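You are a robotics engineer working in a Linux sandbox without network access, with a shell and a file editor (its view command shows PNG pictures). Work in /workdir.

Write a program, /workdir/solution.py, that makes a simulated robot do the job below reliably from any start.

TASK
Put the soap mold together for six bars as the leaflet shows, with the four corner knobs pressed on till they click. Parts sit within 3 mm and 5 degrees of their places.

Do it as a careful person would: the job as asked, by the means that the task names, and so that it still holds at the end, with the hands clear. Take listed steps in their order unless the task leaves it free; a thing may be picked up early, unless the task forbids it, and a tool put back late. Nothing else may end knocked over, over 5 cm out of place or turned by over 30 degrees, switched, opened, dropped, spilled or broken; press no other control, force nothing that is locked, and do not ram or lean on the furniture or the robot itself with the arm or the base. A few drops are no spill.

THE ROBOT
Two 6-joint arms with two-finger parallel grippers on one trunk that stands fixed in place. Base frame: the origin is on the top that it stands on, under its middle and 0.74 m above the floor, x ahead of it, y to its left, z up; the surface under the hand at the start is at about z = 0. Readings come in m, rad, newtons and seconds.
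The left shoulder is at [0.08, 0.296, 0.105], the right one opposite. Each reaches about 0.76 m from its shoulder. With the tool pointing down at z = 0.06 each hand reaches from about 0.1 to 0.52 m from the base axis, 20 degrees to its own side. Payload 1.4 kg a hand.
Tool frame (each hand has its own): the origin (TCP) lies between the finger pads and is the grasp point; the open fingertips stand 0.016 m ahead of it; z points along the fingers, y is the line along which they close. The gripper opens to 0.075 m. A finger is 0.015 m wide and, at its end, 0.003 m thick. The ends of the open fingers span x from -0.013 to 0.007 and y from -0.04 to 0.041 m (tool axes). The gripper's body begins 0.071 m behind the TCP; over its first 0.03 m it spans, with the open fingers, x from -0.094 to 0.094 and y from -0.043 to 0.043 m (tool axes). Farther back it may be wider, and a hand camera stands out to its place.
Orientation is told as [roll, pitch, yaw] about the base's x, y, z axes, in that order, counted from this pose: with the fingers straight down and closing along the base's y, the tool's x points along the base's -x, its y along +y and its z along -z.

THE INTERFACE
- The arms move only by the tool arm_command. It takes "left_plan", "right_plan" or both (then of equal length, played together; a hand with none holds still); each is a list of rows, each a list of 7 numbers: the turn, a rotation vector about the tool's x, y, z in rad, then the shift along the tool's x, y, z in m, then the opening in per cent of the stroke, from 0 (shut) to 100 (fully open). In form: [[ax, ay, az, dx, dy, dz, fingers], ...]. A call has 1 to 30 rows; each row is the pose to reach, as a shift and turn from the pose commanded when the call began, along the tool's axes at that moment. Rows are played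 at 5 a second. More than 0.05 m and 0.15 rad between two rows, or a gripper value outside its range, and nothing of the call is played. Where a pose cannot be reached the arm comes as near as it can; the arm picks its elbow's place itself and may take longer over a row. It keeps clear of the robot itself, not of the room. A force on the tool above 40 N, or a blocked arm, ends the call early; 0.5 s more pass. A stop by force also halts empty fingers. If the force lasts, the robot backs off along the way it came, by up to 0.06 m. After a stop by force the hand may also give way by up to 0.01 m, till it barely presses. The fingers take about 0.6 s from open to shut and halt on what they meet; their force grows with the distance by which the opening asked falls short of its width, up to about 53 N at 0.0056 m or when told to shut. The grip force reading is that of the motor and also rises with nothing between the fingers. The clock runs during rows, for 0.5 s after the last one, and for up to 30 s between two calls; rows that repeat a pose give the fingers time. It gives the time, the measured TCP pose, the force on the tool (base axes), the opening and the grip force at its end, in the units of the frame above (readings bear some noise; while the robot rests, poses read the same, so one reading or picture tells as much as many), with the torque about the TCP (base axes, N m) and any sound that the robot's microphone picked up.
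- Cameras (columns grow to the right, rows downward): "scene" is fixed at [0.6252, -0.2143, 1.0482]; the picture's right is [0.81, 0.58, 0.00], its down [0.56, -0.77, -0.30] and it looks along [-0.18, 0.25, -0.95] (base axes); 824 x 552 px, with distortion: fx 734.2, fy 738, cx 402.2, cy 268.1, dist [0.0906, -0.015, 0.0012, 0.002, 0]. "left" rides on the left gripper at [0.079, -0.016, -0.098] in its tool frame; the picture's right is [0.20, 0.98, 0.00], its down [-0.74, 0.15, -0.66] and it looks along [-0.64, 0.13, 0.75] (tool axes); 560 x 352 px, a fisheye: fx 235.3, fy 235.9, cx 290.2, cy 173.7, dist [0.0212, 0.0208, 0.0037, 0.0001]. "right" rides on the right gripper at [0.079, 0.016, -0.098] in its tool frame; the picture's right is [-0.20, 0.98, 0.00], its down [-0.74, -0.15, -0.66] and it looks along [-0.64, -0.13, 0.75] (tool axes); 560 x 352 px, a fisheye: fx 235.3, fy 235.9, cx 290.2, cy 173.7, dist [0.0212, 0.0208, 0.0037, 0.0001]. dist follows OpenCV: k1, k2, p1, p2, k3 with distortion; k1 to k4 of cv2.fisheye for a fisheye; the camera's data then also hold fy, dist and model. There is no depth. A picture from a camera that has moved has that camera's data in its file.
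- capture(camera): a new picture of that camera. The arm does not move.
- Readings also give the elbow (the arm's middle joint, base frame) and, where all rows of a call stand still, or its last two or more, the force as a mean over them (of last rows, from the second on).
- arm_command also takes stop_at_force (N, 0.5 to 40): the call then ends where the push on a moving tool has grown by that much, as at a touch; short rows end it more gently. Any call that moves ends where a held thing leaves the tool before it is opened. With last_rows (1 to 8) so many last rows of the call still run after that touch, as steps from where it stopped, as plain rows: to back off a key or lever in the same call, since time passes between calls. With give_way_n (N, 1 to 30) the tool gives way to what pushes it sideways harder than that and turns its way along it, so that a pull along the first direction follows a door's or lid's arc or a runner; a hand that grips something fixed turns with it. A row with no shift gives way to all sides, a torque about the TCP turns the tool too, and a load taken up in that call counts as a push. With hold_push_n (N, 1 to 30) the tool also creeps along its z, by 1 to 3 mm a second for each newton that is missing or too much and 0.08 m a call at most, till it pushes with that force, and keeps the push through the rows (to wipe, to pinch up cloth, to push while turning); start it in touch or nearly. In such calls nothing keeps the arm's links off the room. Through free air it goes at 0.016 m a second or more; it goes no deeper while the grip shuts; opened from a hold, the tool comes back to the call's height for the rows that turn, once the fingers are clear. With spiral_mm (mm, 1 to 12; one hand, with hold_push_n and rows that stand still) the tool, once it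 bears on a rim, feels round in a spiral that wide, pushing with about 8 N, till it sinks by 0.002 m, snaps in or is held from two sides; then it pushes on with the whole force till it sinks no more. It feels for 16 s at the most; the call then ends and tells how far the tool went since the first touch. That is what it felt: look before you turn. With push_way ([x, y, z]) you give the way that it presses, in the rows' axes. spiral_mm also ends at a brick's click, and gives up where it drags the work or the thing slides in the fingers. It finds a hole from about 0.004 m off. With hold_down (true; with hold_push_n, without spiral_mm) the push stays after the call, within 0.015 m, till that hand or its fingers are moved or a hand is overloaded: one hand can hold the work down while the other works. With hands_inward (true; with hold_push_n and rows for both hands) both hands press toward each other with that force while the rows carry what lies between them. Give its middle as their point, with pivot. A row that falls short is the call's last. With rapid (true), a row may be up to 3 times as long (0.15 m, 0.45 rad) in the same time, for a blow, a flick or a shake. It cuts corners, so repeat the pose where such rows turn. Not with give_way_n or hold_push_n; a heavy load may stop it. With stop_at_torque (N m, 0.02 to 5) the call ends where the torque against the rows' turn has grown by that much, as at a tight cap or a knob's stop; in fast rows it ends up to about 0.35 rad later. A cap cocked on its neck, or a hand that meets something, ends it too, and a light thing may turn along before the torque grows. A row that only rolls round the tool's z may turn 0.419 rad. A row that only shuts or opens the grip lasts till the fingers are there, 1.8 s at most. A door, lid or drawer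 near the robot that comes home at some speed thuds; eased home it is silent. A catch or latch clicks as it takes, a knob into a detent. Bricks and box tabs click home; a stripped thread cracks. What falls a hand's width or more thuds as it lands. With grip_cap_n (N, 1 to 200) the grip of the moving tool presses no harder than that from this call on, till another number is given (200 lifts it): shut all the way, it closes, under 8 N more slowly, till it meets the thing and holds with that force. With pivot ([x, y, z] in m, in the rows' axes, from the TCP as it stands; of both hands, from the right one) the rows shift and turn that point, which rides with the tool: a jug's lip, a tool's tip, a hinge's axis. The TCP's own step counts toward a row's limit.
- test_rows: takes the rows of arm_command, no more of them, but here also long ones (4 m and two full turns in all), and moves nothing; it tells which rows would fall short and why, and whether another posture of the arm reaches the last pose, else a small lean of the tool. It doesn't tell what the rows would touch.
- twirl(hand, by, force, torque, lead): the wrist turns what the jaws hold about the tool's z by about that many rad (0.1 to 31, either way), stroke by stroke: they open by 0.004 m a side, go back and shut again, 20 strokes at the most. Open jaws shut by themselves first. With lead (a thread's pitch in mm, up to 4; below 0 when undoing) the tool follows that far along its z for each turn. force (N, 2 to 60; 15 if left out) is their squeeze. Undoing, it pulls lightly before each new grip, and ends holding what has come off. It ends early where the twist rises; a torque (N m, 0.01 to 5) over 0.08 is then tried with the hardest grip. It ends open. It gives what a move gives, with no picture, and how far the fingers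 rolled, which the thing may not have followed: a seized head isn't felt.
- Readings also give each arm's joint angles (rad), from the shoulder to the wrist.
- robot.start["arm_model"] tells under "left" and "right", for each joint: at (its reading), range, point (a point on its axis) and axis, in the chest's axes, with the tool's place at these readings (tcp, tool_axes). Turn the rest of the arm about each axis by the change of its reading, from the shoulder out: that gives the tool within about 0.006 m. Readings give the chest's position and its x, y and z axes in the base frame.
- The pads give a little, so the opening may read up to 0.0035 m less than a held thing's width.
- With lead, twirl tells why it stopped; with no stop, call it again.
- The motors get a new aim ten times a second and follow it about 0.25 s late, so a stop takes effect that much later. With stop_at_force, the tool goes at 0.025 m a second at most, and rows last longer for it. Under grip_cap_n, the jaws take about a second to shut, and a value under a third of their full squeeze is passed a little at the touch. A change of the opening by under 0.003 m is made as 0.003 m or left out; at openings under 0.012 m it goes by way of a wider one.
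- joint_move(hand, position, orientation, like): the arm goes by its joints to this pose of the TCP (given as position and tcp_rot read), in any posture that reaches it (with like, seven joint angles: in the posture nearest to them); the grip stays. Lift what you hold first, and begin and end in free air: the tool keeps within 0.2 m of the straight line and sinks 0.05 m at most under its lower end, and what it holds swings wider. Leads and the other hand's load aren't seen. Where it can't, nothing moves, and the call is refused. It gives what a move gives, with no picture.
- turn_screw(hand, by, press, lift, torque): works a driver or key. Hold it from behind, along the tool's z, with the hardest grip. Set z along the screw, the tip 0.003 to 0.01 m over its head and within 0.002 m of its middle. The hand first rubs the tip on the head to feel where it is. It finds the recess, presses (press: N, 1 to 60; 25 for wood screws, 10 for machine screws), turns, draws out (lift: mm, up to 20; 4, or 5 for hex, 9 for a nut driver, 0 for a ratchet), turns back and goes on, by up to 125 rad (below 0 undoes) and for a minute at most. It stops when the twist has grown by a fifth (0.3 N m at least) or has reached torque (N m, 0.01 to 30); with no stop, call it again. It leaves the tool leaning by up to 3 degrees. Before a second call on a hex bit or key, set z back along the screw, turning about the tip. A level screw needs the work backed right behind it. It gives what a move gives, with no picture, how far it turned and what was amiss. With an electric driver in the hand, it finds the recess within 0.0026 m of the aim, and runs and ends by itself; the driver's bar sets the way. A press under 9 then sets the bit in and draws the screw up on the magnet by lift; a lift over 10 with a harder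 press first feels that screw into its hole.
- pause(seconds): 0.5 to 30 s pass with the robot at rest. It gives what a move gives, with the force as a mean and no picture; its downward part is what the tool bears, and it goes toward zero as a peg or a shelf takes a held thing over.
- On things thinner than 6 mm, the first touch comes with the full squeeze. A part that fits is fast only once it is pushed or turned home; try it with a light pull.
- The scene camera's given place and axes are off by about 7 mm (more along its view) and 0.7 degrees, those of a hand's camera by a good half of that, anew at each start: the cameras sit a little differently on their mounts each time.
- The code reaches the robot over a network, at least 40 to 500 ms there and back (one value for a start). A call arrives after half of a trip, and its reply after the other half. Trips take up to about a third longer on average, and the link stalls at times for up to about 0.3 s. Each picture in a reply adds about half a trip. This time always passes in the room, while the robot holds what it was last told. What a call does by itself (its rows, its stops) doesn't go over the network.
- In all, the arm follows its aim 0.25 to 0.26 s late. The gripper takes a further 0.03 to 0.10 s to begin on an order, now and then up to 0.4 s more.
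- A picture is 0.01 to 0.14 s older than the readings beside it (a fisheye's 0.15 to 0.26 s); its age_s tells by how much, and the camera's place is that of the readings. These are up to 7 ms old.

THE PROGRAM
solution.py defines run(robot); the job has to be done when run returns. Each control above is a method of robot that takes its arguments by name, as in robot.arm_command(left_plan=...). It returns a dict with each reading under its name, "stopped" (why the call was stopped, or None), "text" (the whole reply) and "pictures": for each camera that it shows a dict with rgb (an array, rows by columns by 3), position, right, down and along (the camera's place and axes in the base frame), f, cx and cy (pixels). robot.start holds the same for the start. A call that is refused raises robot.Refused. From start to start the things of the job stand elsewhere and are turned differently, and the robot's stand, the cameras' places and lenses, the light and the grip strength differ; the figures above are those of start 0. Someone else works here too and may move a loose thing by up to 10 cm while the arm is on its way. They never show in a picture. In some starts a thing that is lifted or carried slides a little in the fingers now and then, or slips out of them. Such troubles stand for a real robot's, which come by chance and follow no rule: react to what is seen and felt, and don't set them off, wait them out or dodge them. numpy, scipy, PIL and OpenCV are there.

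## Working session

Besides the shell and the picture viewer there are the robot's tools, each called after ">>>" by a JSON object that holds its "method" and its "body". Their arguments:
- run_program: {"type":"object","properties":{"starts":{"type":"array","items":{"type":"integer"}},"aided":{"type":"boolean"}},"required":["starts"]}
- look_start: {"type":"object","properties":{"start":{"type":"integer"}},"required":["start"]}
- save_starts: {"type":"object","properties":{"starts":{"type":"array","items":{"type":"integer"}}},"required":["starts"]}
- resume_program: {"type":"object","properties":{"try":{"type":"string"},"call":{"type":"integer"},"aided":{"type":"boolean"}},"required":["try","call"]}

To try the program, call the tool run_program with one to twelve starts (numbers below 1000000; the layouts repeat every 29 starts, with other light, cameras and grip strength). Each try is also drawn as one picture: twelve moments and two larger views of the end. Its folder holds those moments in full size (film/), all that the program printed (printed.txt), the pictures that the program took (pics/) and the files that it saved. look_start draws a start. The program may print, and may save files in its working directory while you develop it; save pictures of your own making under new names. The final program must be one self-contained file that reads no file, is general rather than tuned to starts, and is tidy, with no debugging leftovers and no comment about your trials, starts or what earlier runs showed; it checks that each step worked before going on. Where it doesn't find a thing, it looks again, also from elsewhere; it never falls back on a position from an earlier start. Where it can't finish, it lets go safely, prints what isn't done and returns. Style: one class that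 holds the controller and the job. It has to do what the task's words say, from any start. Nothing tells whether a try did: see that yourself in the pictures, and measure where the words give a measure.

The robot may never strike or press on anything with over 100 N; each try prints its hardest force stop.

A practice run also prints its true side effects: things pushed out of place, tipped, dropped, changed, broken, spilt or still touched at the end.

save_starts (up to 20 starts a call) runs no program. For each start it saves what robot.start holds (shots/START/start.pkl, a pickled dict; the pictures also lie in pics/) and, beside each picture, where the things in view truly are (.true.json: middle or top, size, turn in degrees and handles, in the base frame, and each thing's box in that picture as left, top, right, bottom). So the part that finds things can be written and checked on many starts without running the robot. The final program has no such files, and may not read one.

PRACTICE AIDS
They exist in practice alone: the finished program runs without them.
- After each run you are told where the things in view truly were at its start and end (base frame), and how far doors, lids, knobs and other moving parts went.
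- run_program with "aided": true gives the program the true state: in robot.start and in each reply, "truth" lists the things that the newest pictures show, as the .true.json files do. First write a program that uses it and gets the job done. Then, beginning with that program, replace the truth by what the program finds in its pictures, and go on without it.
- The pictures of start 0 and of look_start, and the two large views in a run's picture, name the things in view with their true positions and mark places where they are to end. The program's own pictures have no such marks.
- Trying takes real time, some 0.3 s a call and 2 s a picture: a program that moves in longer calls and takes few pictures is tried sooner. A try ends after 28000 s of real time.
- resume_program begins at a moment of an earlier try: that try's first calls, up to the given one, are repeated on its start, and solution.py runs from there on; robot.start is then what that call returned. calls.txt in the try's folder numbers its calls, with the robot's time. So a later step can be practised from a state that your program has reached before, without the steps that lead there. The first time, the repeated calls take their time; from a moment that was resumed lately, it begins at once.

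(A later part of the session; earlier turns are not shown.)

```bash
cd /workdir; cat src/c_move.py; cat src/e_tail.py; cat dev/hook.py; cat dev/build.sh
```

```text
    def family(self, name):
        return [name] + [part for part in self.on(name) if self.frames[part].shape is not KNOB]

    def in_sight(self, picture, groups):
        return [name for group in groups for name in self.family(group) if len(self.outline(picture, name)[0]) >= 25]

    def learn_around(self, picture, groups):
        names = self.in_sight(picture, groups)
        if names:
            self.learn(picture, names)

    def check_grip(self, picture, name):
        """Finds how a held part sits in the fingers: as it did, or after a small or a large slide."""
        cov, trials = self.cov, []
        for sigmas, handicap in ((IN_HAND, 0), (SLIPPED, 5), (SLID, 7)):
            self.cov = cov.copy()
            self.doubt(name, sigmas)
            fit = self.match(picture, [name])
            trials.append((fit.score - handicap, self.cov, fit))
        if max(trial[0] for trial in trials) > trials[0][0]: log('     slip', [round(trial[0], 1) for trial in trials], (max(trials, key=lambda trial: trial[0])[2].state[self.frames[name].slot] / spread(1, 1)).round(1))
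        _, self.cov, fit = max(trials, key=lambda trial: trial[0])
        if not self.learn(picture, [name], fit):
            raise RuntimeError(f'the {name} is not in the fingers as expected')

    def look(self, hand, target, wide=False):
        """Takes a picture with a hand's camera and matches what the hand holds, a thing and its neighbours."""
        def named(groups):
            return list(dict.fromkeys([target] + self.in_sight(picture, groups)))

        picture, group = self.snap(hand), self.frames[target].parent or target
        for name in self.in_sight(picture, self.on(hand)):
            self.check_grip(picture, name)
        names = named([group, 'base', *STANDS] if wide else [group])
        for name in names:
            self.doubt(name, CREEP)
        fit = self.match(picture, names)
        if fit.quality[target] < GOOD_FIT:
            self.doubt(group, spread(FLAT + (4,), (12, 12, 0)))
            self.doubt(target, 2 * IN_CLIPS)
            self.fade(self.plays[hand], 2 * PLAY, 0.5)
            names = named([group, 'base', *STANDS])
            fit = self.match(picture, names)
        if fit.quality[target] < GOOD_FIT:
            raise RuntimeError(f'the {target} is not where it was expected')
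        self.learn(picture, names, fit)
        return picture

    def survey(self):
        """Parks both arms and finds the things again: in the scene picture, else from the hands."""
        for hand in SIDE:
            self.park(hand)
        picture = self.snap('scene')
        for name in [name for name in SHAPES if not self.refind(picture, name)]:
            if not any(self.find(view, name) for view in self.lookouts()):
                raise RuntimeError(f'the {name} cannot be found')
        self.spot_knobs(picture)

    def refind(self, picture, name):
        if name in self.things():
            self.doubt(name, spread(FLAT + (1,), (3, 3, 0)))
            for part in self.on(name) if name in STANDS else ():
                self.doubt(part, spread((1.5, 0, 0.3), (4, 0.5, 0)))
            fit = self.match(picture, self.family(name))
            if fit.quality[name] > 0.65:
                return bool(self.learn(picture, self.family(name), fit))
        return self.find(picture, name)

    def lookouts(self):
        """Pictures of the table that the free hands take from above it, one place after another."""
        posture, headings = (PEERING, (-35, -70, 0, 35)) if 'leaflet' in self.things() else (FOLDED, (-35, -70))
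        for hand, heading in product(SIDE, headings):
            joints = np.r_[SIDE[hand] * heading * DEG, posture]
            if self.on(hand) or self.clearance(hand, joints, OPEN) < 0.015:
                continue
            self.opening[hand] = 100
            self.park(OTHER[hand])
            self.travel_to_joints(hand, joints + self.bias(hand))
            picture = self.snap(hand)
            self.learn_around(picture, [name for name in SHAPES if name in self.things()])
            yield picture

    # ------------------------------------------------------------ keeping clear

    def ease(self, hand, poses):
        """How far an arm is from its limits, and from postures that it was not let into, at some true tool poses."""
        joints = joints_for(hand, poses) - self.bias(hand)
        return np.min([slack(joints)] + [2 * abs(joints - barred).max(-1) - 0.4 for barred in self.barred[hand]], 0)

    def room_at(self, points, ignore=()):
        """Distance from points to the nearest thing or foot of the robot, as far as it is under 10 cm."""
        room = np.min([distance_to_rod(points, foot, foot + [0, 0, 0.05]) for foot in FEET], 0) - 0.055
        for name in self.things():
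            if name not in ignore:
                boxes, local = self.frames[name].shape.boxes, carry(inv(self.pose(name)), points)
                gaps = distance_to(np.array([[boxes[:, 0].min(0), boxes[:, 1].max(0)]]), local)
                gaps[gaps < 0.1] = distance_to(boxes, local[gaps < 0.1])
                room = np.minimum(room, gaps)
        return room

    def room_left(self, points):
        """Distance from points to the table, the shelf over it and the wall that the leaflet stands at."""
        room = np.minimum(points[..., Z], SHELF - points[..., Z])
        if 'leaflet' in self.things():
            leaflet = self.pose('leaflet')
            room = np.minimum(room, 0.085 - (points - leaflet[:3, 3]) @ leaflet[:3, Y].round())
        return room

    def leeway(self, hand, readings, gap):
        """How far an arm is from where the robot would stop it, for its own body or the parked other arm."""
        middles, radii = arm_balls(hand, readings, gap)
        others, other_radii = arm_balls(OTHER[hand], self.homes[OTHER[hand]], OPEN)
        room = (norm(middles[..., None, :] - others, axis=-1) - other_radii).min(-1) - 0.043
        for start, end, radius in BODY:
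            room[..., :-2] = np.minimum(room, distance_to_rod(middles, start, end) - radius)[..., :-2]
        return (room - radii).min(-1)

    def clearance(self, hand, joints, gap=None, ignore=()):
        """How far an arm and its load are from everything else at each of some true joint angles."""
        gap = self.gap(hand) if gap is None else gap
        middles, radii = arm_balls(hand, joints, gap)
        tool = arm_frames(hand, joints)[..., 6, :, :]
        for name in set(self.on(hand)) - set(ignore):
            boxes = self.frames[name].shape.boxes
            (x0, y0, z0), (x1, y1, z1) = boxes[:, 0].min(0), boxes[:, 1].max(0)
            hull = np.array(list(product(np.linspace(x0, x1, 9), (y0, y1), (z0, z1))))
            middles = np.concatenate([middles, carry(tool @ self.pose(name, hand), hull)], -2)
            radii = np.r_[radii, np.zeros(len(hull))]
        room = np.minimum(self.room_at(middles, [*ignore, *self.on(hand)]), self.room_left(middles))
        return np.minimum((room - radii).min(-1), self.leeway(hand, joints - self.bias(hand), gap))

    def route(self, hand, start, end):
        """A way through joint space that keeps clear: direct, over random via points, or over the best ones varied."""
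        def dense(vias, step):
            corners = [start, *vias, end]
            legs = [np.linspace(a, b, int(abs((b - a) * [2, 2, 1.5, 1, 1, 1]).max() / step) + 2)
                    for a, b in zip(corners, corners[1:])]
            return np.concatenate([legs[0]] + [leg[1:] for leg in legs[1:]])

        def lacks(way, margins):
            """For each margin, how much room and slack the way lacks. Near its ends it needs less."""
            places = arm_frames(hand, way)[:, 6, :3, 3]
            near_ends = (at_ends - 2 * MM + 0.1 * norm(places[:, None] - places[[0, -1]], axis=2)).min(1)
            room = np.minimum.outer(margins, near_ends) - self.clearance(hand, way)
            return np.maximum(room, 0).sum(1) + 0.1 * np.maximum(least_slack - slack(way - self.bias(hand)), 0).sum()

        def lifted(joints, bold):
            pose = arm_frames(hand, joints)[6]
            inward = (root_of(hand) - pose[:3, 3]) * [1, 1, 0] * self.random.uniform(-0.3 * bold, 0.3)
            pose = shift(*inward + [0, 0, self.random.uniform(0.01, 0.04 + 0.15 * bold)]) @ pose
            return joints_for(hand, pose) + np.eye(6)[0] * self.random.normal(0, 0.5 * bold)

        ends, best = np.array([start, end]), (np.inf, [])
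        at_ends, least_slack = self.clearance(hand, ends), min(0.05, slack(ends - self.bias(hand)).min() - 0.01)
        for bold in np.linspace(0, 1, 1200):
            if bold < 0.1 or self.random.random() < 0.3:
                vias = [lifted(start, bold), lifted(end, bold)]
                vias.insert(1, np.mean(vias, 0) + bold * self.random.normal([0, -0.2, 0, 0, 0, 0], 0.4))
                vias = [via for via in vias if bold and self.random.random() < 0.6]
            else:
                vias = list(best[1])
                index = self.random.integers(len(vias) + 1)
                if len(vias) < 4 and (index == len(vias) or self.random.random() < 0.2):
                    vias.insert(index, np.average([start, *vias, end][index:index + 2], 0, self.random.random(2)))
                index = min(index, len(vias) - 1)
                vias[index] = vias[index] + self.random.normal(0, self.random.uniform(0.02, 0.25), 6)
            margins = np.array([0.025 - 0.015 * bold, 0.025])
            lack = lacks(dense(vias, 0.24), margins) * 4
            if lack[0] == 0 or lack[1] < best[0]:
                lack = lacks(dense(vias, 0.06), margins)
            if lack[0] == 0:
                return dense(vias, 0.06)
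            best = min(best, (lack[1], vias), key=lambda trial: trial[0])
        raise RuntimeError(f'the {hand} arm finds no clear way')

    # ------------------------------------------------------------ moving

    def note(self, reply):
        self.reading = reply
        self.heard += ' '.join(line for line in reply['text'].splitlines() if line.startswith('heard'))
        self.joints = {hand: joints_for(hand, self.read_pose(hand)) for hand in SIDE}

    def send(self, hand, poses, **options):
        """Commands tool poses, one a row, in the robot's own uncorrected terms."""
        for first in range(0, len(poses), 30):
            part = poses[first:first + 30]
            rows = np.c_[to_vector(inv(self.command[hand]) @ part), np.full(len(part), self.opening[hand])]
            self.note(self.robot.arm_command(**{hand + '_plan': rows.tolist()}, **options))
            self.command[hand] = part[-1]
            stopped, refused = self.reading['stopped'], 'would meet' in self.reading['text']
            if stopped or refused or 'out of reach' in self.reading['text']:
                self.command[hand], self.trim[hand] = self.read_pose(hand), np.zeros(6)
                self.adrift.add(hand)
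                if stopped or norm((self.command[hand] - part[-1])[:3, 3]) > 0.015:
                    self.barred[hand] += [joints_for(hand, poses[-1])] * refused
                    raise RuntimeError(f"the {hand} arm was stopped: {stopped or 'it cannot go there'}")

    def synchronise(self, hand):
        """In free air, makes the commanded pose a known one, with the elbow well bent the usual way."""
        joints = self.joints[hand] + max(0.8 - self.joints[hand][2], 0) * np.array([0, -0.6, 1, -0.5, 0, 0])
        joints = np.clip(joints, LOWEST + 0.02, HIGHEST - 0.02)
        pose, (q1, q2, q3, q4, q5, q6), side = arm_frames(hand, joints)[6], joints.tolist(), -SIDE[hand]
        self.note(self.robot.joint_move(
            hand=hand, position=pose[:3, 3].tolist(), like=[side * q1, q2, 0, q3, q4, side * q5 + np.pi / 2, side * q6],
            orientation=Rotation.from_matrix((pose @ DOWN)[:3, :3]).as_euler('xyz').tolist()))
        self.command[hand] = pose
        self.adrift.discard(hand)

    def aim(self, hand, poses):
        """The joint readings at which the tool truly has these poses."""
        return joints_for(hand, poses @ inv(from_vector(self.state[self.frames[hand].slot]))) - self.bias(hand)

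    def follow(self, hand, joints, step=0.03, rest=1):
        """Commands a way of joint readings in rows of about the given length, then rests for some rows."""
        poses = np.r_[self.command[hand][None], arm_frames(hand, np.clip(joints, LOWEST, HIGHEST))[:, 6]]
        rows = []
        for start, end in zip(poses, poses[1:]):
            move = to_vector(inv(start) @ end)
            count = int(max(norm(move[:3]) / 4, norm(move[3:])) / step) + 1
            rows.extend(between(start, end, np.arange(1, count + 1) / count))
        self.send(hand, np.array(rows + rows[-1:] * rest))

    def travel_to_joints(self, hand, end):
        if hand in self.adrift:
            self.synchronise(hand)
        way = self.route(hand, self.joints[hand] + self.bias(hand), end)
        self.trim[hand] = np.zeros(6)
        self.follow(hand, np.r_[way[2:-1:2], way[-1:]] - self.bias(hand), rest=2)

    def travel(self, hand, goal):
        """Brings a tool to a true pose by a clear way, with the other arm out of the way."""
        self.park(OTHER[hand])
        end = self.aim(hand, goal) + self.bias(hand)
        if self.ease(hand, goal) < 0 or self.clearance(hand, end, self.opening[hand] * OPEN / 100) < -2 * MM:
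            raise RuntimeError(f'the {hand} hand cannot reach its goal')
        self.travel_to_joints(hand, end)
        if norm((self.pose(hand) - goal)[:3, 3]) > 0.02:
            self.adrift.add(hand)
            raise RuntimeError(f'the {hand} hand has not arrived')

    def park(self, hand):
        if abs(self.joints[hand] - self.homes[hand]).max() > 0.1:
            self.travel_to_joints(hand, self.homes[hand] + self.bias(hand))

    def glide(self, hand, goal, step=0.008):
        """Moves a tool straight to a true pose."""
        self.follow(hand, self.aim(hand, goal[None]) + self.trim[hand], step)

    def steer(self, hand, goal):
        """Glides to a true pose and learns what the joints' friction takes away. Returns the distance left."""
        self.glide(hand, goal)
        self.trim[hand] = np.clip(self.trim[hand] + 0.8 * (self.aim(hand, goal) - self.joints[hand]), -0.02, 0.02)
        return norm((self.pose(hand) - goal)[:3, 3])

    def relax(self, hand):
        """Commands the pose that the hand has, so that it stops pushing."""
        self.trim[hand] = np.zeros(6)
        self.follow(hand, self.joints[hand][None], 0.008)

    def rise(self, hand, height, step=0.012):
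        """Moves a tool straight up, and back towards the shoulder as far as its reach demands."""
        pose = self.pose(hand)
        inward = (root_of(hand) - pose[:3, 3]) * [1, 1, 0]
        goals = shift(*(np.outer(np.linspace(0, 0.2, 21), inward) + [0, 0, height]).T) @ pose
        self.glide(hand, goals[np.argmax(self.ease(hand, goals) > min(0.05, self.ease(hand, pose)))], step)

    def set_gap(self, hand, gap):
        self.opening[hand] = 100 * gap / OPEN
        self.send(hand, np.tile(self.command[hand], (4, 1, 1)))

    def prepare(self):
        """Calibrates the hand cameras by the open fingers and folds both arms up, away from the table."""
        for hand in SIDE:
            self.opening[hand], self.trim[hand] = 100, np.zeros(6)
            self.homes[hand] = np.r_[self.joints[hand][0], FOLDED]
            self.synchronise(hand)
            self.follow(hand, np.linspace(self.joints[hand], self.homes[hand], 10)[1:])
            self.add(hand + ' fingers', hand, EYE, spread(0, 0.1), finger_shape(hand))
            self.learn(self.snap(hand), [hand + ' fingers'])


def run(robot):
    MoldAssembler(robot).run()


# ======== development hooks ========
import time as _time, traceback as _tb, pickle as _pk
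np.set_printoptions(precision=3, suppress=True, linewidth=170)
cv2.setNumThreads(1)
_LOG = open('log.txt', 'w')
TRUTH = open('truth.txt', 'w')
TRACE = open('trace.txt', 'w')
def log(*a):
    print(*a, file=_LOG, flush=True)
def _overlay(m, pic, names, s=2):
    im = cv2.resize(np.uint8(pic.rgb[:, :, ::-1]), None, fx=s, fy=s, interpolation=cv2.INTER_CUBIC)
    for k, n in enumerate(names):
        p, st = m.outline(pic, n)
        if len(p):
            for u in m.imaged(pic, n, p, st).pixels:
                cv2.circle(im, (int((u[0] + .5) * s), int((u[1] + .5) * s)), 1,
                           [(0, 0, 255), (255, 0, 0), (0, 255, 255), (255, 0, 255)][k % 4], -1)
    return im
class _Rob:
    def __init__(s, r):
        s.r, s.start, s.Refused, s.n, s.truth = r, r.start, r.Refused, 0, r.start.get('truth')
    def __getattr__(s, k):
        f = getattr(s.r, k)
        def g(**kw):
            rep = f(**kw)
            s.n += 1
            if 'truth' in rep and k == 'capture':
                s.truth = rep['truth']
                T = s.truth['things'] if isinstance(s.truth, dict) else s.truth
                print(s.n, kw['camera'], ' | '.join(f"{t['name']} {t.get('centre')} {t.get('yaw')} {t.get('tilt')}" for t in T), file=TRUTH, flush=True)
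            if k == 'arm_command' and TRACE: print(s.n, round(rep['clock'], 1), *[x for h in SIDE if h + '_plan' in kw for x in (h, rep[h + '_position'], rep[h + '_tcp_rot'], rep[h + '_force'], rep[h + '_finger_gap'])], file=TRACE, flush=True)
            extra = [l for l in rep.get('text', '').split('\n') if any(w in l.lower() for w in ('sound', 'heard', 'click', 'thud', 'microph', 'short', 'slip'))]
            if extra or rep.get('stopped'): log(f'   #{s.n} {k}', rep.get('stopped'), extra)
            return rep
        return g
_Base = MoldAssembler
class MoldAssembler(_Base):
    count = 0
    def __init__(self, robot):
        _Base.__init__(self, _Rob(robot))
    def snap(self, camera):
        pic = _Base.snap(self, camera)
        pic.n = self.robot.n
        return pic
    def dump(self, tag):
        d = {k: v for k, v in self.__dict__.items() if k not in ('robot',)}
        d['frames'] = {k: Data(slot=f.slot, parent=f.parent, rest=f.rest, shape=next((('P', a) for a, b in PLATES.items() if b is f.shape), None) or next((('S', a) for a, b in SHAPES.items() if b is f.shape), None) or (('K', 0) if f.shape is KNOB else None)) for k, f in self.frames.items()}
        _pk.dump(d, open(f'state_{tag}.pkl', 'wb'))
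    def match(self, picture, names):
        if getattr(picture, 'dumped', 0) == 0 and DUMP:
            picture.dumped = 1
            self.dump(f'{picture.n:03d}')
            _pk.dump((picture.camera, picture.lens, names), open(f'pic_{picture.n:03d}.pkl', 'wb'))
        return _Base.match(self, picture, names)
    def learn(self, picture, names, fit=None):
        fit = fit or self.match(picture, names)
        good = _Base.learn(self, picture, names, fit)
        log(f'  #{picture.n} t={self.reading["clock"]:.0f} {picture.camera}:', ' '.join(f'{n.replace(" ", "_")}={fit.quality[n]:.2f}/{fit.counts[n]}' for n in names if fit.counts[n] > 7))
        cv2.imwrite(f'o{picture.n:03d}.jpg', _overlay(self, picture, names))
        return good
    def mishap_hook(self):
        log(''.join(_tb.format_exc().split('\n')[-8:-2:3]))
        for c in ('scene', 'left', 'right'):
            if c == 'scene' or abs(self.joints[c] - self.homes[c]).max() > 0.1:
                p = self.snap(c)
                cv2.imwrite(f'm{p.n:03d}_{c}.jpg', _overlay(self, p, self.things()))
        self.mishaps = getattr(self, 'mishaps', 0) + 1
        if self.mishaps > MAX_MISHAPS: raise KeyError('too many mishaps')
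    def look(self, hand, *needed, **kw):
        try:
            return _Base.look(self, hand, *needed, **kw)
        except RuntimeError:
            log('  look failed', needed)
            raise
def _traced(name):
    f = getattr(_Base, name)
    def g(self, *a, **k):
        t = _time.process_time()
        log(f'> {name} #{self.robot.n} t={self.reading["clock"]:.0f}', [x for x in a if isinstance(x, (str, int, float))])
        r = f(self, *a, **k)
        if name == 'survey':
            log('   at', ' | '.join(f'{n} {self.pose(n)[:2, 3]} {yaw_of(self.pose(n)) / DEG:.0f}' for n in list(SHAPES)[:3]), 'knobs', len(self.waiting('knob')))
        return r
    setattr(MoldAssembler, name, g)
for _n in ('survey', 'tow_base', 'pull_board', 'fit_plate', 'insert', 'reach_for', 'fit_knob', 'push_board', 'put_on', 'put_back', 'lay_down', 'withdraw', 'inspect'):
    if hasattr(_Base, _n): _traced(_n)
DUMP = True
MAX_MISHAPS = 5
def run(robot):
    m = MoldAssembler(robot)
    try:
        m.run()
    except Exception:
        log(_tb.format_exc())
        print(_tb.format_exc().split('\n')[-2])
        for c in ('scene', 'left', 'right'):
            p = m.snap(c)
            cv2.imwrite(f'fail_{c}.jpg', _overlay(m, p, m.things()))
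    import resource; log('rss', resource.getrusage(0).ru_maxrss // 1024, 'calls', m.robot.n, 'clock', m.reading['clock'], 'cpu', _time.process_time())
def resumed(robot, run, n):
    """the assembler as it stood at picture call n of an earlier run"""
    m = MoldAssembler.__new__(MoldAssembler)
    m.__dict__.update(_pk.load(open(f'/workdir/runs/{run}/state_{n:03d}.pkl', 'rb')))
    for f in m.frames.values():
        f.shape = None if f.shape is None else {'P': PLATES, 'S': SHAPES, 'K': {0: KNOB}}[f.shape[0]][f.shape[1]]
    m.robot = _Rob(robot)
    m.robot.n = n
    return m
def true_of(m, word):
    T = m.robot.truth['things'] if isinstance(m.robot.truth, dict) else m.robot.truth
    return [(t['name'], t.get('centre'), t.get('yaw'), t.get('tilt')) for t in T if word in t['name']]
#!/bin/bash
cd /workdir
if [ "$1" = final ]; then cat src/[a-e]_*.py > solution.py; else cat src/[a-e]_*.py dev/hook.py $1 > solution.py; fi
python3 -m py_compile solution.py && wc -l solution.py
```

```bash
cd /workdir; sed -n 1,350p src/d_job.py
```

```text
    # ------------------------------------------------------------ planning

    def waiting(self, kind):
        """The parts of a kind that are not in the mold yet."""
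        return [name for name in self.things() if name.startswith(kind) and self.frames[name].parent != 'base']

    def free_seats(self, kind):
        taken = [self.frames[name].rest[:3, 3] for name in self.on('base') if name.startswith(kind)]
        return [seat for seat in SEATS[kind] if all(norm(seat[:3, 3] - place) > 0.01 for place in taken)]

    def ranked(self, options):
        """Options, which begin with their merit, from the best on. After setbacks chance has a growing say."""
        whims = 0.03 * self.setbacks * self.random.random(len(options))
        return [options[index] for index in np.argsort(-whims - [option[0] for option in options])]

    def hover_ease(self, hand, tools, height=HOVER):
        return np.minimum(self.ease(hand, tools), self.ease(hand, shift(z=height) @ tools))

    def plate_ease(self, hand, kind, poses):
        """How easily a hand holds a plate at, and hovering over, some poses: by pose, end and tilt."""
        return self.hover_ease(hand, poses[..., None, None, :, :] @ plate_grips(kind)) - 0.1 * abs(TILTS - 35 * DEG)

    def facing(self):
        """The long board's frame turned so that its x points to the nearer shoulder, and that side's hand."""
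        board = self.pose('long board')
        hand = min(SIDE, key=lambda hand: norm(root_of(hand) - board[:3, 3]))
        return max(board @ HALF_TURNS, key=lambda pose: pose[:3, X] @ (root_of(hand) - pose[:3, 3])), hand

    def pull_needed(self):
        """The least shift and turn of the long board after which a hand takes its plates easily, and that hand."""
        def fetching(moves, steepest):
            return np.min([self.plate_ease(hand, part[:-2], moves @ self.pose(part))[..., TILTS < steepest].max((-1, -2))
                           for part in parts], 0)

        (board, hand), parts = self.facing(), self.on('long board')
        if not parts or fetching(EYE, 51 * DEG) > (COMFORT if self.board_home is None else 0.06):
            return EYE, hand
        length, heading, turn = mesh(np.arange(0.03, 0.22, 0.015), np.arange(-24, 25, 8) * DEG, np.arange(-5, 6) * 3 * DEG).T
        moves = board @ planar(length * np.cos(heading), length * np.sin(heading), turn) @ inv(board)
        room = self.room_at(carry(moves @ board, rim_of('long board')), ['long board', *parts, *self.family('base')])
        merit = np.minimum(fetching(moves, 46 * DEG), 0.25) + 8 * np.minimum(room.min(1), 0.018)
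        return moves[(merit - 0.5 * length - 0.01 * abs(heading) - 0.04 * abs(turn)).argmax()], hand

    def workability(self, bases, pull):
        """How easily the hardest of the remaining steps is done, for some poses of the base."""
        eases = []
        for kind in PLATES:
            parts = [(pull if self.frames[name].parent == 'long board' else EYE) @ self.pose(name)
                     for name in self.waiting(kind) if self.frames[name].parent in STANDS]
            fetch = {hand: self.plate_ease(hand, kind, np.array(parts)).max(1).min(0) if parts else 1 for hand in SIDE}
            eases += [np.max([np.minimum(self.plate_ease(hand, kind, bases @ seat), fetch[hand]) for hand in SIDE],
                             (0, 2, 3)) for seat in self.free_seats(kind)]
        for hand in SIDE:
            for part in set(self.on(hand)) - set(KNOBS):
                seats = np.concatenate([seat @ HALF_TURNS for seat in self.free_seats(part[:-2])])
                eases.append(self.hover_ease(hand, bases[:, None] @ seats @ inv(self.pose(part, hand))).max(1))
        for seat in self.free_seats('knob'):
            tops = (bases @ seat)[:, :3, 3] + [0, 0, 0.03]
            eases.append(np.max([self.ease(hand, pinching(tops, heading_to(hand, tops), 25 * DEG)) for hand in SIDE], 0))
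        return np.min(eases, 0)

    def base_room(self, bases):
        """How far the base is from other things and from the table's sides."""
        rim = carry(bases, rim_of('base'))
        return np.minimum(self.room_at(rim, ['base'] + self.on('base')), 0.355 - abs(rim[..., Y])).min(-1)

    def fetch_room(self, bases, pull):
        """How far the base is from where the long board is to go, and from the hand that takes its plates there."""
        rim = carry(inv(pull @ self.facing()[0]) @ bases, rim_of('base'))
        return distance_to(FETCH_ZONE, rim).min(-1) + (not self.on('long board'))

    def base_is_handy(self, pull):
        """Whether the base can stay where it is. The demands fall with each tow, and once the work has begun."""
        base = self.pose('base')[None]
        demand = 0.06 if self.on('base') else max(COMFORT - 0.03 * (self.tows + 1), 0.06)
        return self.workability(base, pull)[0] > demand and self.fetch_room(base, pull)[0] > (pull is not EYE) * 0.015 - 0.01

    def handles(self):
        """Where the base can be towed by: a point on it, the tool's headings there and the width to grip."""
        walls = [self.frames[name].rest for name in self.on('base') if 'wall' in name]
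        if walls:
            return [(wall[:3, 3] + [0, 0, 0.042], yaw_of(wall @ HALF_TURNS), 6 * MM) for wall in walls]
        return [((post - 2 * MM * np.sign(post)) * [1, 1, 0] + [0, 0, 0.057], HEADINGS[::6], 24 * MM) for post in POSTS]

    def plan_tow(self, pull):
        """The tow that brings the base nearest to a good place: hand, grip, its width, the way and its likely end."""
        base = self.pose('base')
        places = mesh(np.arange(0.24, 0.6, 0.02), np.arange(-0.26, 0.3, 0.02), np.arange(0, 180, 10) * DEG)
        places = places[piecewise(lambda some: self.fetch_room(planar(*some.T), pull), places) > 0.025]
        places = places[piecewise(lambda some: self.base_room(planar(*some.T)), places) > 0.025]
        merit = piecewise(lambda some: self.workability(planar(*some.T), pull), places)
        places = places[merit >= min(merit.max() - 0.03, COMFORT + 0.03)]
        moves = mesh(np.arange(-0.3, 0.31, 0.025), np.arange(-0.3, 0.31, 0.025), (-1, 0, 1))
        moves = moves[(norm(moves[:, :2], axis=1) > 0.02) & (norm(moves[:, :2], axis=1) < 0.31)]

        def miss(ends):
            off = np.hypot(norm(ends[:, None, :2, 3] - places[:, :2], axis=2),
                           0.25 * wrap(yaw_of(ends)[:, None] - places[:, 2], np.pi))
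            return np.sort(off, 1)[:, :6].mean(1)

        def crowding(point, moves):
            return sum(np.maximum(0.015 - self.base_room(towed(base, point, moves, swing)), 0).max(1)
                       for swing in (0.8, 1.15, 1.5))

        options = []
        for handle in self.handles():
            ways = towed(base, handle[0], moves)
            costs = piecewise(miss, ways[:, -1]) + 0.05 * norm(moves[:, :2], axis=1) + 0.01 * abs(moves[:, 2])
            some = np.argsort(costs)[:400]
            costs = costs[some] + 2 * piecewise(lambda few: crowding(handle[0], few), moves[some], 100)
            options += [(-cost, handle, way, twist) for cost, way, twist in zip(costs, ways[some], moves[some, 2])]
        for _, handle, way, twist in sorted(options, key=lambda option: -option[0]):
            about = shift(*handle[0])
            leads = way @ about @ spin(Z, twist * np.minimum(np.arange(1, len(way) + 1) * 10, 22) * DEG) @ inv(about)
            hand, grip = self.tow_grip(handle, leads)
            if hand:
                return hand, grip, handle[2], leads, way[-1]
        raise RuntimeError('there is no way to bring the base within reach')

    def tow_grip(self, handle, way):
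        """A free hand and a grip on a handle with which it can follow the base along a way."""
        base, (point, headings, width) = self.pose('base'), handle
        grips = shift(*point) @ pointing(*mesh(headings, np.arange(0, 51, 5) * DEG).T)
        poses = np.r_[(shift(z=0.05) @ base)[None], base[None], way[1::3], shift(z=0.03) @ way[-1:]]
        options = [(min(ease, 0.3) - 0.2 * grip[Z, X] ** 2, hand, grip) for hand in SIDE if not self.on(hand)
                   for ease, grip in zip(self.ease(hand, poses[:, None] @ grips).min(0), grips) if ease > 0.1]
        for _, hand, grip in self.ranked(options):
            joints = joints_for(hand, poses @ grip)
            if (self.clearance(hand, joints[:2], width + SPARE).min() > 0.006
                    and self.clearance(hand, joints, width, self.family('base')).min() > 0.015):
                return hand, grip
        return None, None

    def plan_plate(self, kind):
        """The hand, the plate of a kind and the grip with which one gets into the mold most easily."""
        options, grips = [], plate_grips(kind)
        for hand, part, seat in product(SIDE, self.waiting(kind), self.free_seats(kind)):
            fetch = self.plate_ease(hand, kind, self.pose(part))
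            place = self.plate_ease(hand, kind, self.pose('base') @ seat)
            for end, way, tilt in product(range(2), range(2), range(len(TILTS))):
                ease = min(fetch[end, tilt], place[way, tilt])
                if ease > 0:
                    options.append((min(ease, 0.3) - 0.15 * abs(TILTS[tilt] - 35 * DEG), hand, part, grips[end, tilt],
                                    self.pose('base') @ seat @ grips[way, tilt]))
        for _, hand, part, grip, last in self.ranked(options):
            tools = np.array([self.pose(part) @ grip, last])
            if self.clearance(hand, joints_for(hand, tools), 0.02, [part]).min() > 2 * MM:
                return hand, part, grip
        raise RuntimeError(f'no hand reaches both a {kind} and its place')

    def choose_seat(self, hand, part, host, seats):
        """Puts the frame 'seat' where the held part goes most easily, on the base or a board. Tells if there is one."""
        options, knob = [], part in KNOBS
        for seat, turn in product(seats, spin(Z, HEADINGS) if knob else HALF_TURNS):
            tool = self.pose(host) @ seat @ turn @ inv(self.pose(part, hand))
            joints, ease = joints_for(hand, tool), self.hover_ease(hand, tool, 0.04 if knob else HOVER)
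            room = self.clearance(hand, joints, max(self.gap(hand), 0.02), [part]) if ease > 0.01 else -1
            if room > 0:
                options.append((ease + 20 * min(room, 0.004) - 0.1 * knob * abs(joints[5]), seat @ turn))
        if options:
            self.add('seat', host, self.ranked(options)[0][1], spread(0, 0))
        return bool(options)

    # ------------------------------------------------------------ making room to work

    def reach_for(self, hand, name, grip, gap, height):
        """Opens the fingers and brings them down to a grip on a thing, looking from above and from close by."""
        def over(distance):
            tool = self.pose(name) @ grip
            return backed(tool, distance) if name in KNOBS else shift(z=distance) @ tool

        self.opening[hand] = 100 * gap / OPEN
        self.travel(hand, over(height))
        self.look(hand, name, wide=True)
        self.steer(hand, over(0.55 * height))
        self.look(hand, name)
        self.steer(hand, over(0.006))
        for _ in range(3):
            miss = self.steer(hand, over(0))
            if miss < 1.5 * MM:
                break
        log('     reach miss', ((self.pose(hand) - self.pose(name) @ grip)[:3, 3] / MM).round(1))
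        if miss > (4 if name in KNOBS else 6) * MM:
            self.barred[hand] += [self.aim(hand, over(0))] * (hand in self.adrift)
            raise RuntimeError(f'the {hand} hand does not get at the {name}')

    def close_on(self, hand, name, width):
        self.set_gap(hand, 0)
        if not self.holds(hand, width):
            raise RuntimeError(f'the {hand} hand has not got hold of the {name}')

    def holds(self, hand, width):
        return max(width - 3.5 * MM, 1.5 * MM) < self.gap(hand) < width + 3 * MM

    def tow_base(self, pull):
        """Tows the base towards a place where the remaining steps are within easy reach."""
        hand, grip, width, way, end = self.plan_tow(pull)
        self.reach_for(hand, 'base', grip, width + SPARE, 0.05)
        self.close_on(hand, 'base', width)
        tools = shift(z=0.004) @ way @ grip
        move = (tools[-1] - tools[0])[:3, 3]
        log('   tow plan', end[:2, 3], round(yaw_of(end) / DEG), 'from', self.pose('base')[:2, 3], round(yaw_of(self.pose('base')) / DEG))
        self.tows += 1
        self.follow(hand, self.aim(hand, np.r_[tools, shift(*move / norm(move) * 0.028) @ tools[-1:]]), 0.012, 3)
        self.relax(hand)
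        self.set_gap(hand, width + SPARE)
        self.add('base', None, end, spread(FLAT + (8,), (15, 15, 0.2)))
        self.rise(hand, 0.05)

    def pull_board(self, hand, pull):
        """Draws the long board within reach by the near end of one of its plates."""
        options = []
        for part, turn, tilt in product(self.on('long board'), HALF_TURNS, np.arange(30, 58, 3) * DEG):
            grip = turn @ shift(0.014 - self.frames[part].shape.half, 0, 0.042) @ pointing(0, tilt)
            tool = self.pose(part) @ grip
            ease = min(self.ease(hand, tool), self.ease(hand, shift(z=0.035) @ tool) + 0.03, 0.15)
            options.append((ease - 0.2 * tilt, part, grip))
        _, part, grip = self.ranked(options)[0]
        self.board_home = self.pose('long board') if self.board_home is None else self.board_home
        self.take(hand, part, grip, 0.04, 0.035)
        try:
            self.drag(hand, part, pull @ self.pose('long board'))
            self.glide(hand, self.pose('long board') @ self.in_clips(part) @ inv(self.pose(part, hand)))
            self.relax(hand)
            self.set_gap(hand, 0.03)
        finally:
            self.add(part, 'long board', self.in_clips(part), 2 * IN_CLIPS)
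            self.add('long board', None, level(self.pose('long board')), spread(FLAT + (2,), (4, 4, 0.2)))
        self.rise(hand, 0.05)

    def in_clips(self, part):
        """The upright pose of a plate on its board, as far along its clips as it is now."""
        board, stand = clips_of(part)
        return stand @ shift((inv(stand) @ self.pose(part, board))[X, 3])

    def drag(self, hand, part, goal):
        """Leans the held plate till it jams in its clips and draws the board to a goal with it, a stretch a look."""
        lean, lead = LEAN, np.zeros(3)
        log('   pull', goal[:2, 3], round(yaw_of(goal) / DEG), 'from', self.pose('long board')[:2, 3], round(yaw_of(self.pose('long board')) / DEG))
        for stretch in range(10):
            board, stand, start = level(self.pose('long board')), self.in_clips(part), self.pose(part)[:3, 3]
            left = norm(((goal - board) @ stand)[:2, 3])
            if left < 0.008 or abs(stand[X, 3]) > 0.035:
                return
            turn = np.clip(2 * wrap(yaw_of(goal) - yaw_of(board)), -8 * DEG, 8 * DEG)
            step = ((goal - board) @ stand)[:3, 3] * min(1, 0.035 / left)
            leant = shift(*lead) @ board @ stand @ spin(Z, turn) @ spin(X, lean * np.sign(stand[Y, 3]))
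            tools = shift(*np.outer([1] if stretch else [0, 1], step).T) @ leant @ inv(self.pose(part, hand))
            self.follow(hand, self.aim(hand, tools) + windup(hand, self.joints[hand], start, [0, 0, -3.5]), 0.008, 2)
            moved = (self.pose(part)[:3, 3] - start) * [1, 1, 0]
            self.add('long board', None, level(self.pose(part)) @ inv(level(stand)), spread((0.7, 0.3, 2), (8, 3, 0.5)))
            self.look(hand, 'long board')
            lead = np.clip(lead + 0.6 * (step - moved), -0.025, 0.025)
            now = self.pose(part, 'long board')
            log('     drag', round(lean / DEG, 1), (moved / MM).round(0), (lead / MM).round(0), (to_vector(inv(stand) @ now) / spread(1, 1)).round(1), 'x', round(now[X, 3] / MM), (to_vector(self.pose('long board')) / spread(1, 1)).round(1), self.reading[hand + '_force'])
            if now[Z, 3] > BOARD_TOP + 5 * MM:
                lean -= 1.5 * DEG
            elif abs(now[X, 3] - stand[X, 3]) > 6 * MM:
                lean += 2 * DEG

    def straying(self, board):
        """How far a pose of the long board is from its own place, a turn by 30 degrees counting like 5 cm."""
        home = board if self.board_home is None else self.board_home
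        return np.hypot(norm((board - home)[:2, 3]), 0.1 * wrap(yaw_of(board) - yaw_of(home), np.pi))

    def plan_push(self):
        """The hand and the tool's way that push the long board back, and where it will end; or None if none helps."""
        board, options = self.pose('long board'), []
        if self.straying(board) < 0.035:
            return None
        move = (self.board_home - board)[:3, 3]
        front = max(HALF_TURNS, key=lambda turn: (board @ turn)[:3, X] @ move)
        for short in (0, 0.008, 0.016, 0.024):
            ways = [pushed(board @ front, norm(move) - short, turn) for turn in np.arange(-30, 31, 2) * DEG]
            way = min(ways, key=lambda way: self.straying(way[-1]))
            turn, gain = wrap(yaw_of(way[-1]) - yaw_of(way[0])), self.straying(board) - self.straying(way[-1])
            tips = way @ shift(-0.115, np.clip(-0.085 * turn, -0.022, 0.022), 4 * MM)
            tips = np.r_[tips[:1] @ shift(-0.018), tips[1:] @ spin(Z, 0.15 * turn), tips[-1:] @ shift(0.004)]
            for hand, first, last in product(SIDE, PRESS_TILTS, TILTS[:5]):
                tools = tips @ pointing(0, np.linspace(first, last, len(tips))) @ shift(-4 * MM, 0, -16 * MM)
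                ease = min(self.ease(hand, tools).min(), self.ease(hand, shift(z=0.04) @ tools[0]), 0.15)
                if ease > 0.02 and gain > 0.01:
                    room = self.clearance(hand, joints_for(hand, shift(z=0.003) @ tools), OPEN, ['long board']).min()
                    merit = ease + 20 * min(room, 0.002) - 0.1 * (first + last) + 4 * gain
                    options += [(merit, hand, tools, way[-1] @ front)] * int(room > -2 * MM)
        return self.ranked(options)[0][1:] if options else None

    def push_board(self, hand, tools, end):
        """Pushes the long board along a way with the tips of the open fingers."""
        board = self.pose('long board')
        log('   push', hand, np.arccos(-tools[[0, -1], 2, 2]) / DEG, self.ease(hand, tools).min(), 'to', end[:2, 3], round(yaw_of(end) / DEG), 'home', self.board_home[:2, 3], round(yaw_of(self.board_home) / DEG))
        self.opening[hand] = 100
        self.travel(hand, shift(z=0.04) @ tools[0])
        self.look(hand, 'long board')
        tools = self.pose('long board') @ inv(board) @ tools
        self.steer(hand, shift(z=0.01) @ tools[0])
        self.steer(hand, tools[0])
        self.follow(hand, self.aim(hand, tools[1:]) + self.trim[hand], 0.012)
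        self.glide(hand, backed(self.pose(hand), 0.025))
        self.add('long board', None, end, spread(FLAT + (4,), (15, 10, 0.2)))
        self.rise(hand, 0.05)

    # ------------------------------------------------------------ taking and placing

    def take(self, hand, part, grip, gap, height=0.055):
        """Grips a part; from then on it rides with the hand, squared up between the pads."""
        self.reach_for(hand, part, grip, gap, height)
        error = to_vector(self.pose(part, hand) @ grip)
        self.close_on(hand, part, self.frames[part].shape.thickness)
        square = spin(Z, wrap(np.arctan2(-grip[X, Y], grip[Y, Y]), np.pi))
        self.add(part, hand, from_vector(error * [0, 1, 0, 1, 0, 1]) @ inv(grip) @ square, GRIPPED)

    def holding_at(self, hand, part, height, offset=EYE):
        """The tool poses that hold a part that high over its seat, and off it by some more."""
        return self.pose('seat') @ shift(z=height) @ offset @ inv(self.pose(part, hand))

    def offset(self, part):
        """How a part is turned and shifted against its seat."""
        return to_vector(self.pose(part, 'seat'))

    def height(self, part):
        return self.offset(part)[5]

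    def look_at_seat(self, hand):
        self.look(hand, self.frames['seat'].parent)

    def line_up(self, hand, part, height):
        """Brings a held part down to a height over its seat in steps, each making up for what the last one missed."""
        for above in np.array([11, 7, 3.5, 0]) * MM:
            self.steer(hand, self.holding_at(hand, part, height + above))
            if above == 7 * MM:
                self.look_at_seat(hand)
        log('   aligned', (self.offset(part) / spread(1, 1)).round(1))

    def sway(self, hand, part, size):
        """Rubs a held part about over its seat under a light, straight push."""
        rows = np.arange(1, 31)[:, None]
        waves = np.sin(2 * np.pi * rows / [11, 9, 13, 15, 6.5, 4] + self.random.uniform(0, 6, 6))
        waves *= spread((0.3, 0.4, 0.4), (2, 2, 0.7)) * size * np.sqrt(abs(np.sin(np.pi * rows / len(rows))))
        joints = self.aim(hand, self.holding_at(hand, part, self.height(part), from_vector(waves)))
        self.follow(hand, joints + windup(hand, self.joints[hand], self.pose(part)[:3, 3], [0, 0, -2.5]))
        self.look_at_seat(hand)

    def lower(self, hand, part, low):
        """Lets a held part down towards its seat, swaying it ever wider where it hangs. Tells whether it got low."""
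        stuck = 0
        while stuck < 4 and self.height(part) > low + 0.7 * MM * stuck:
            height = self.height(part)
            if stuck:
```

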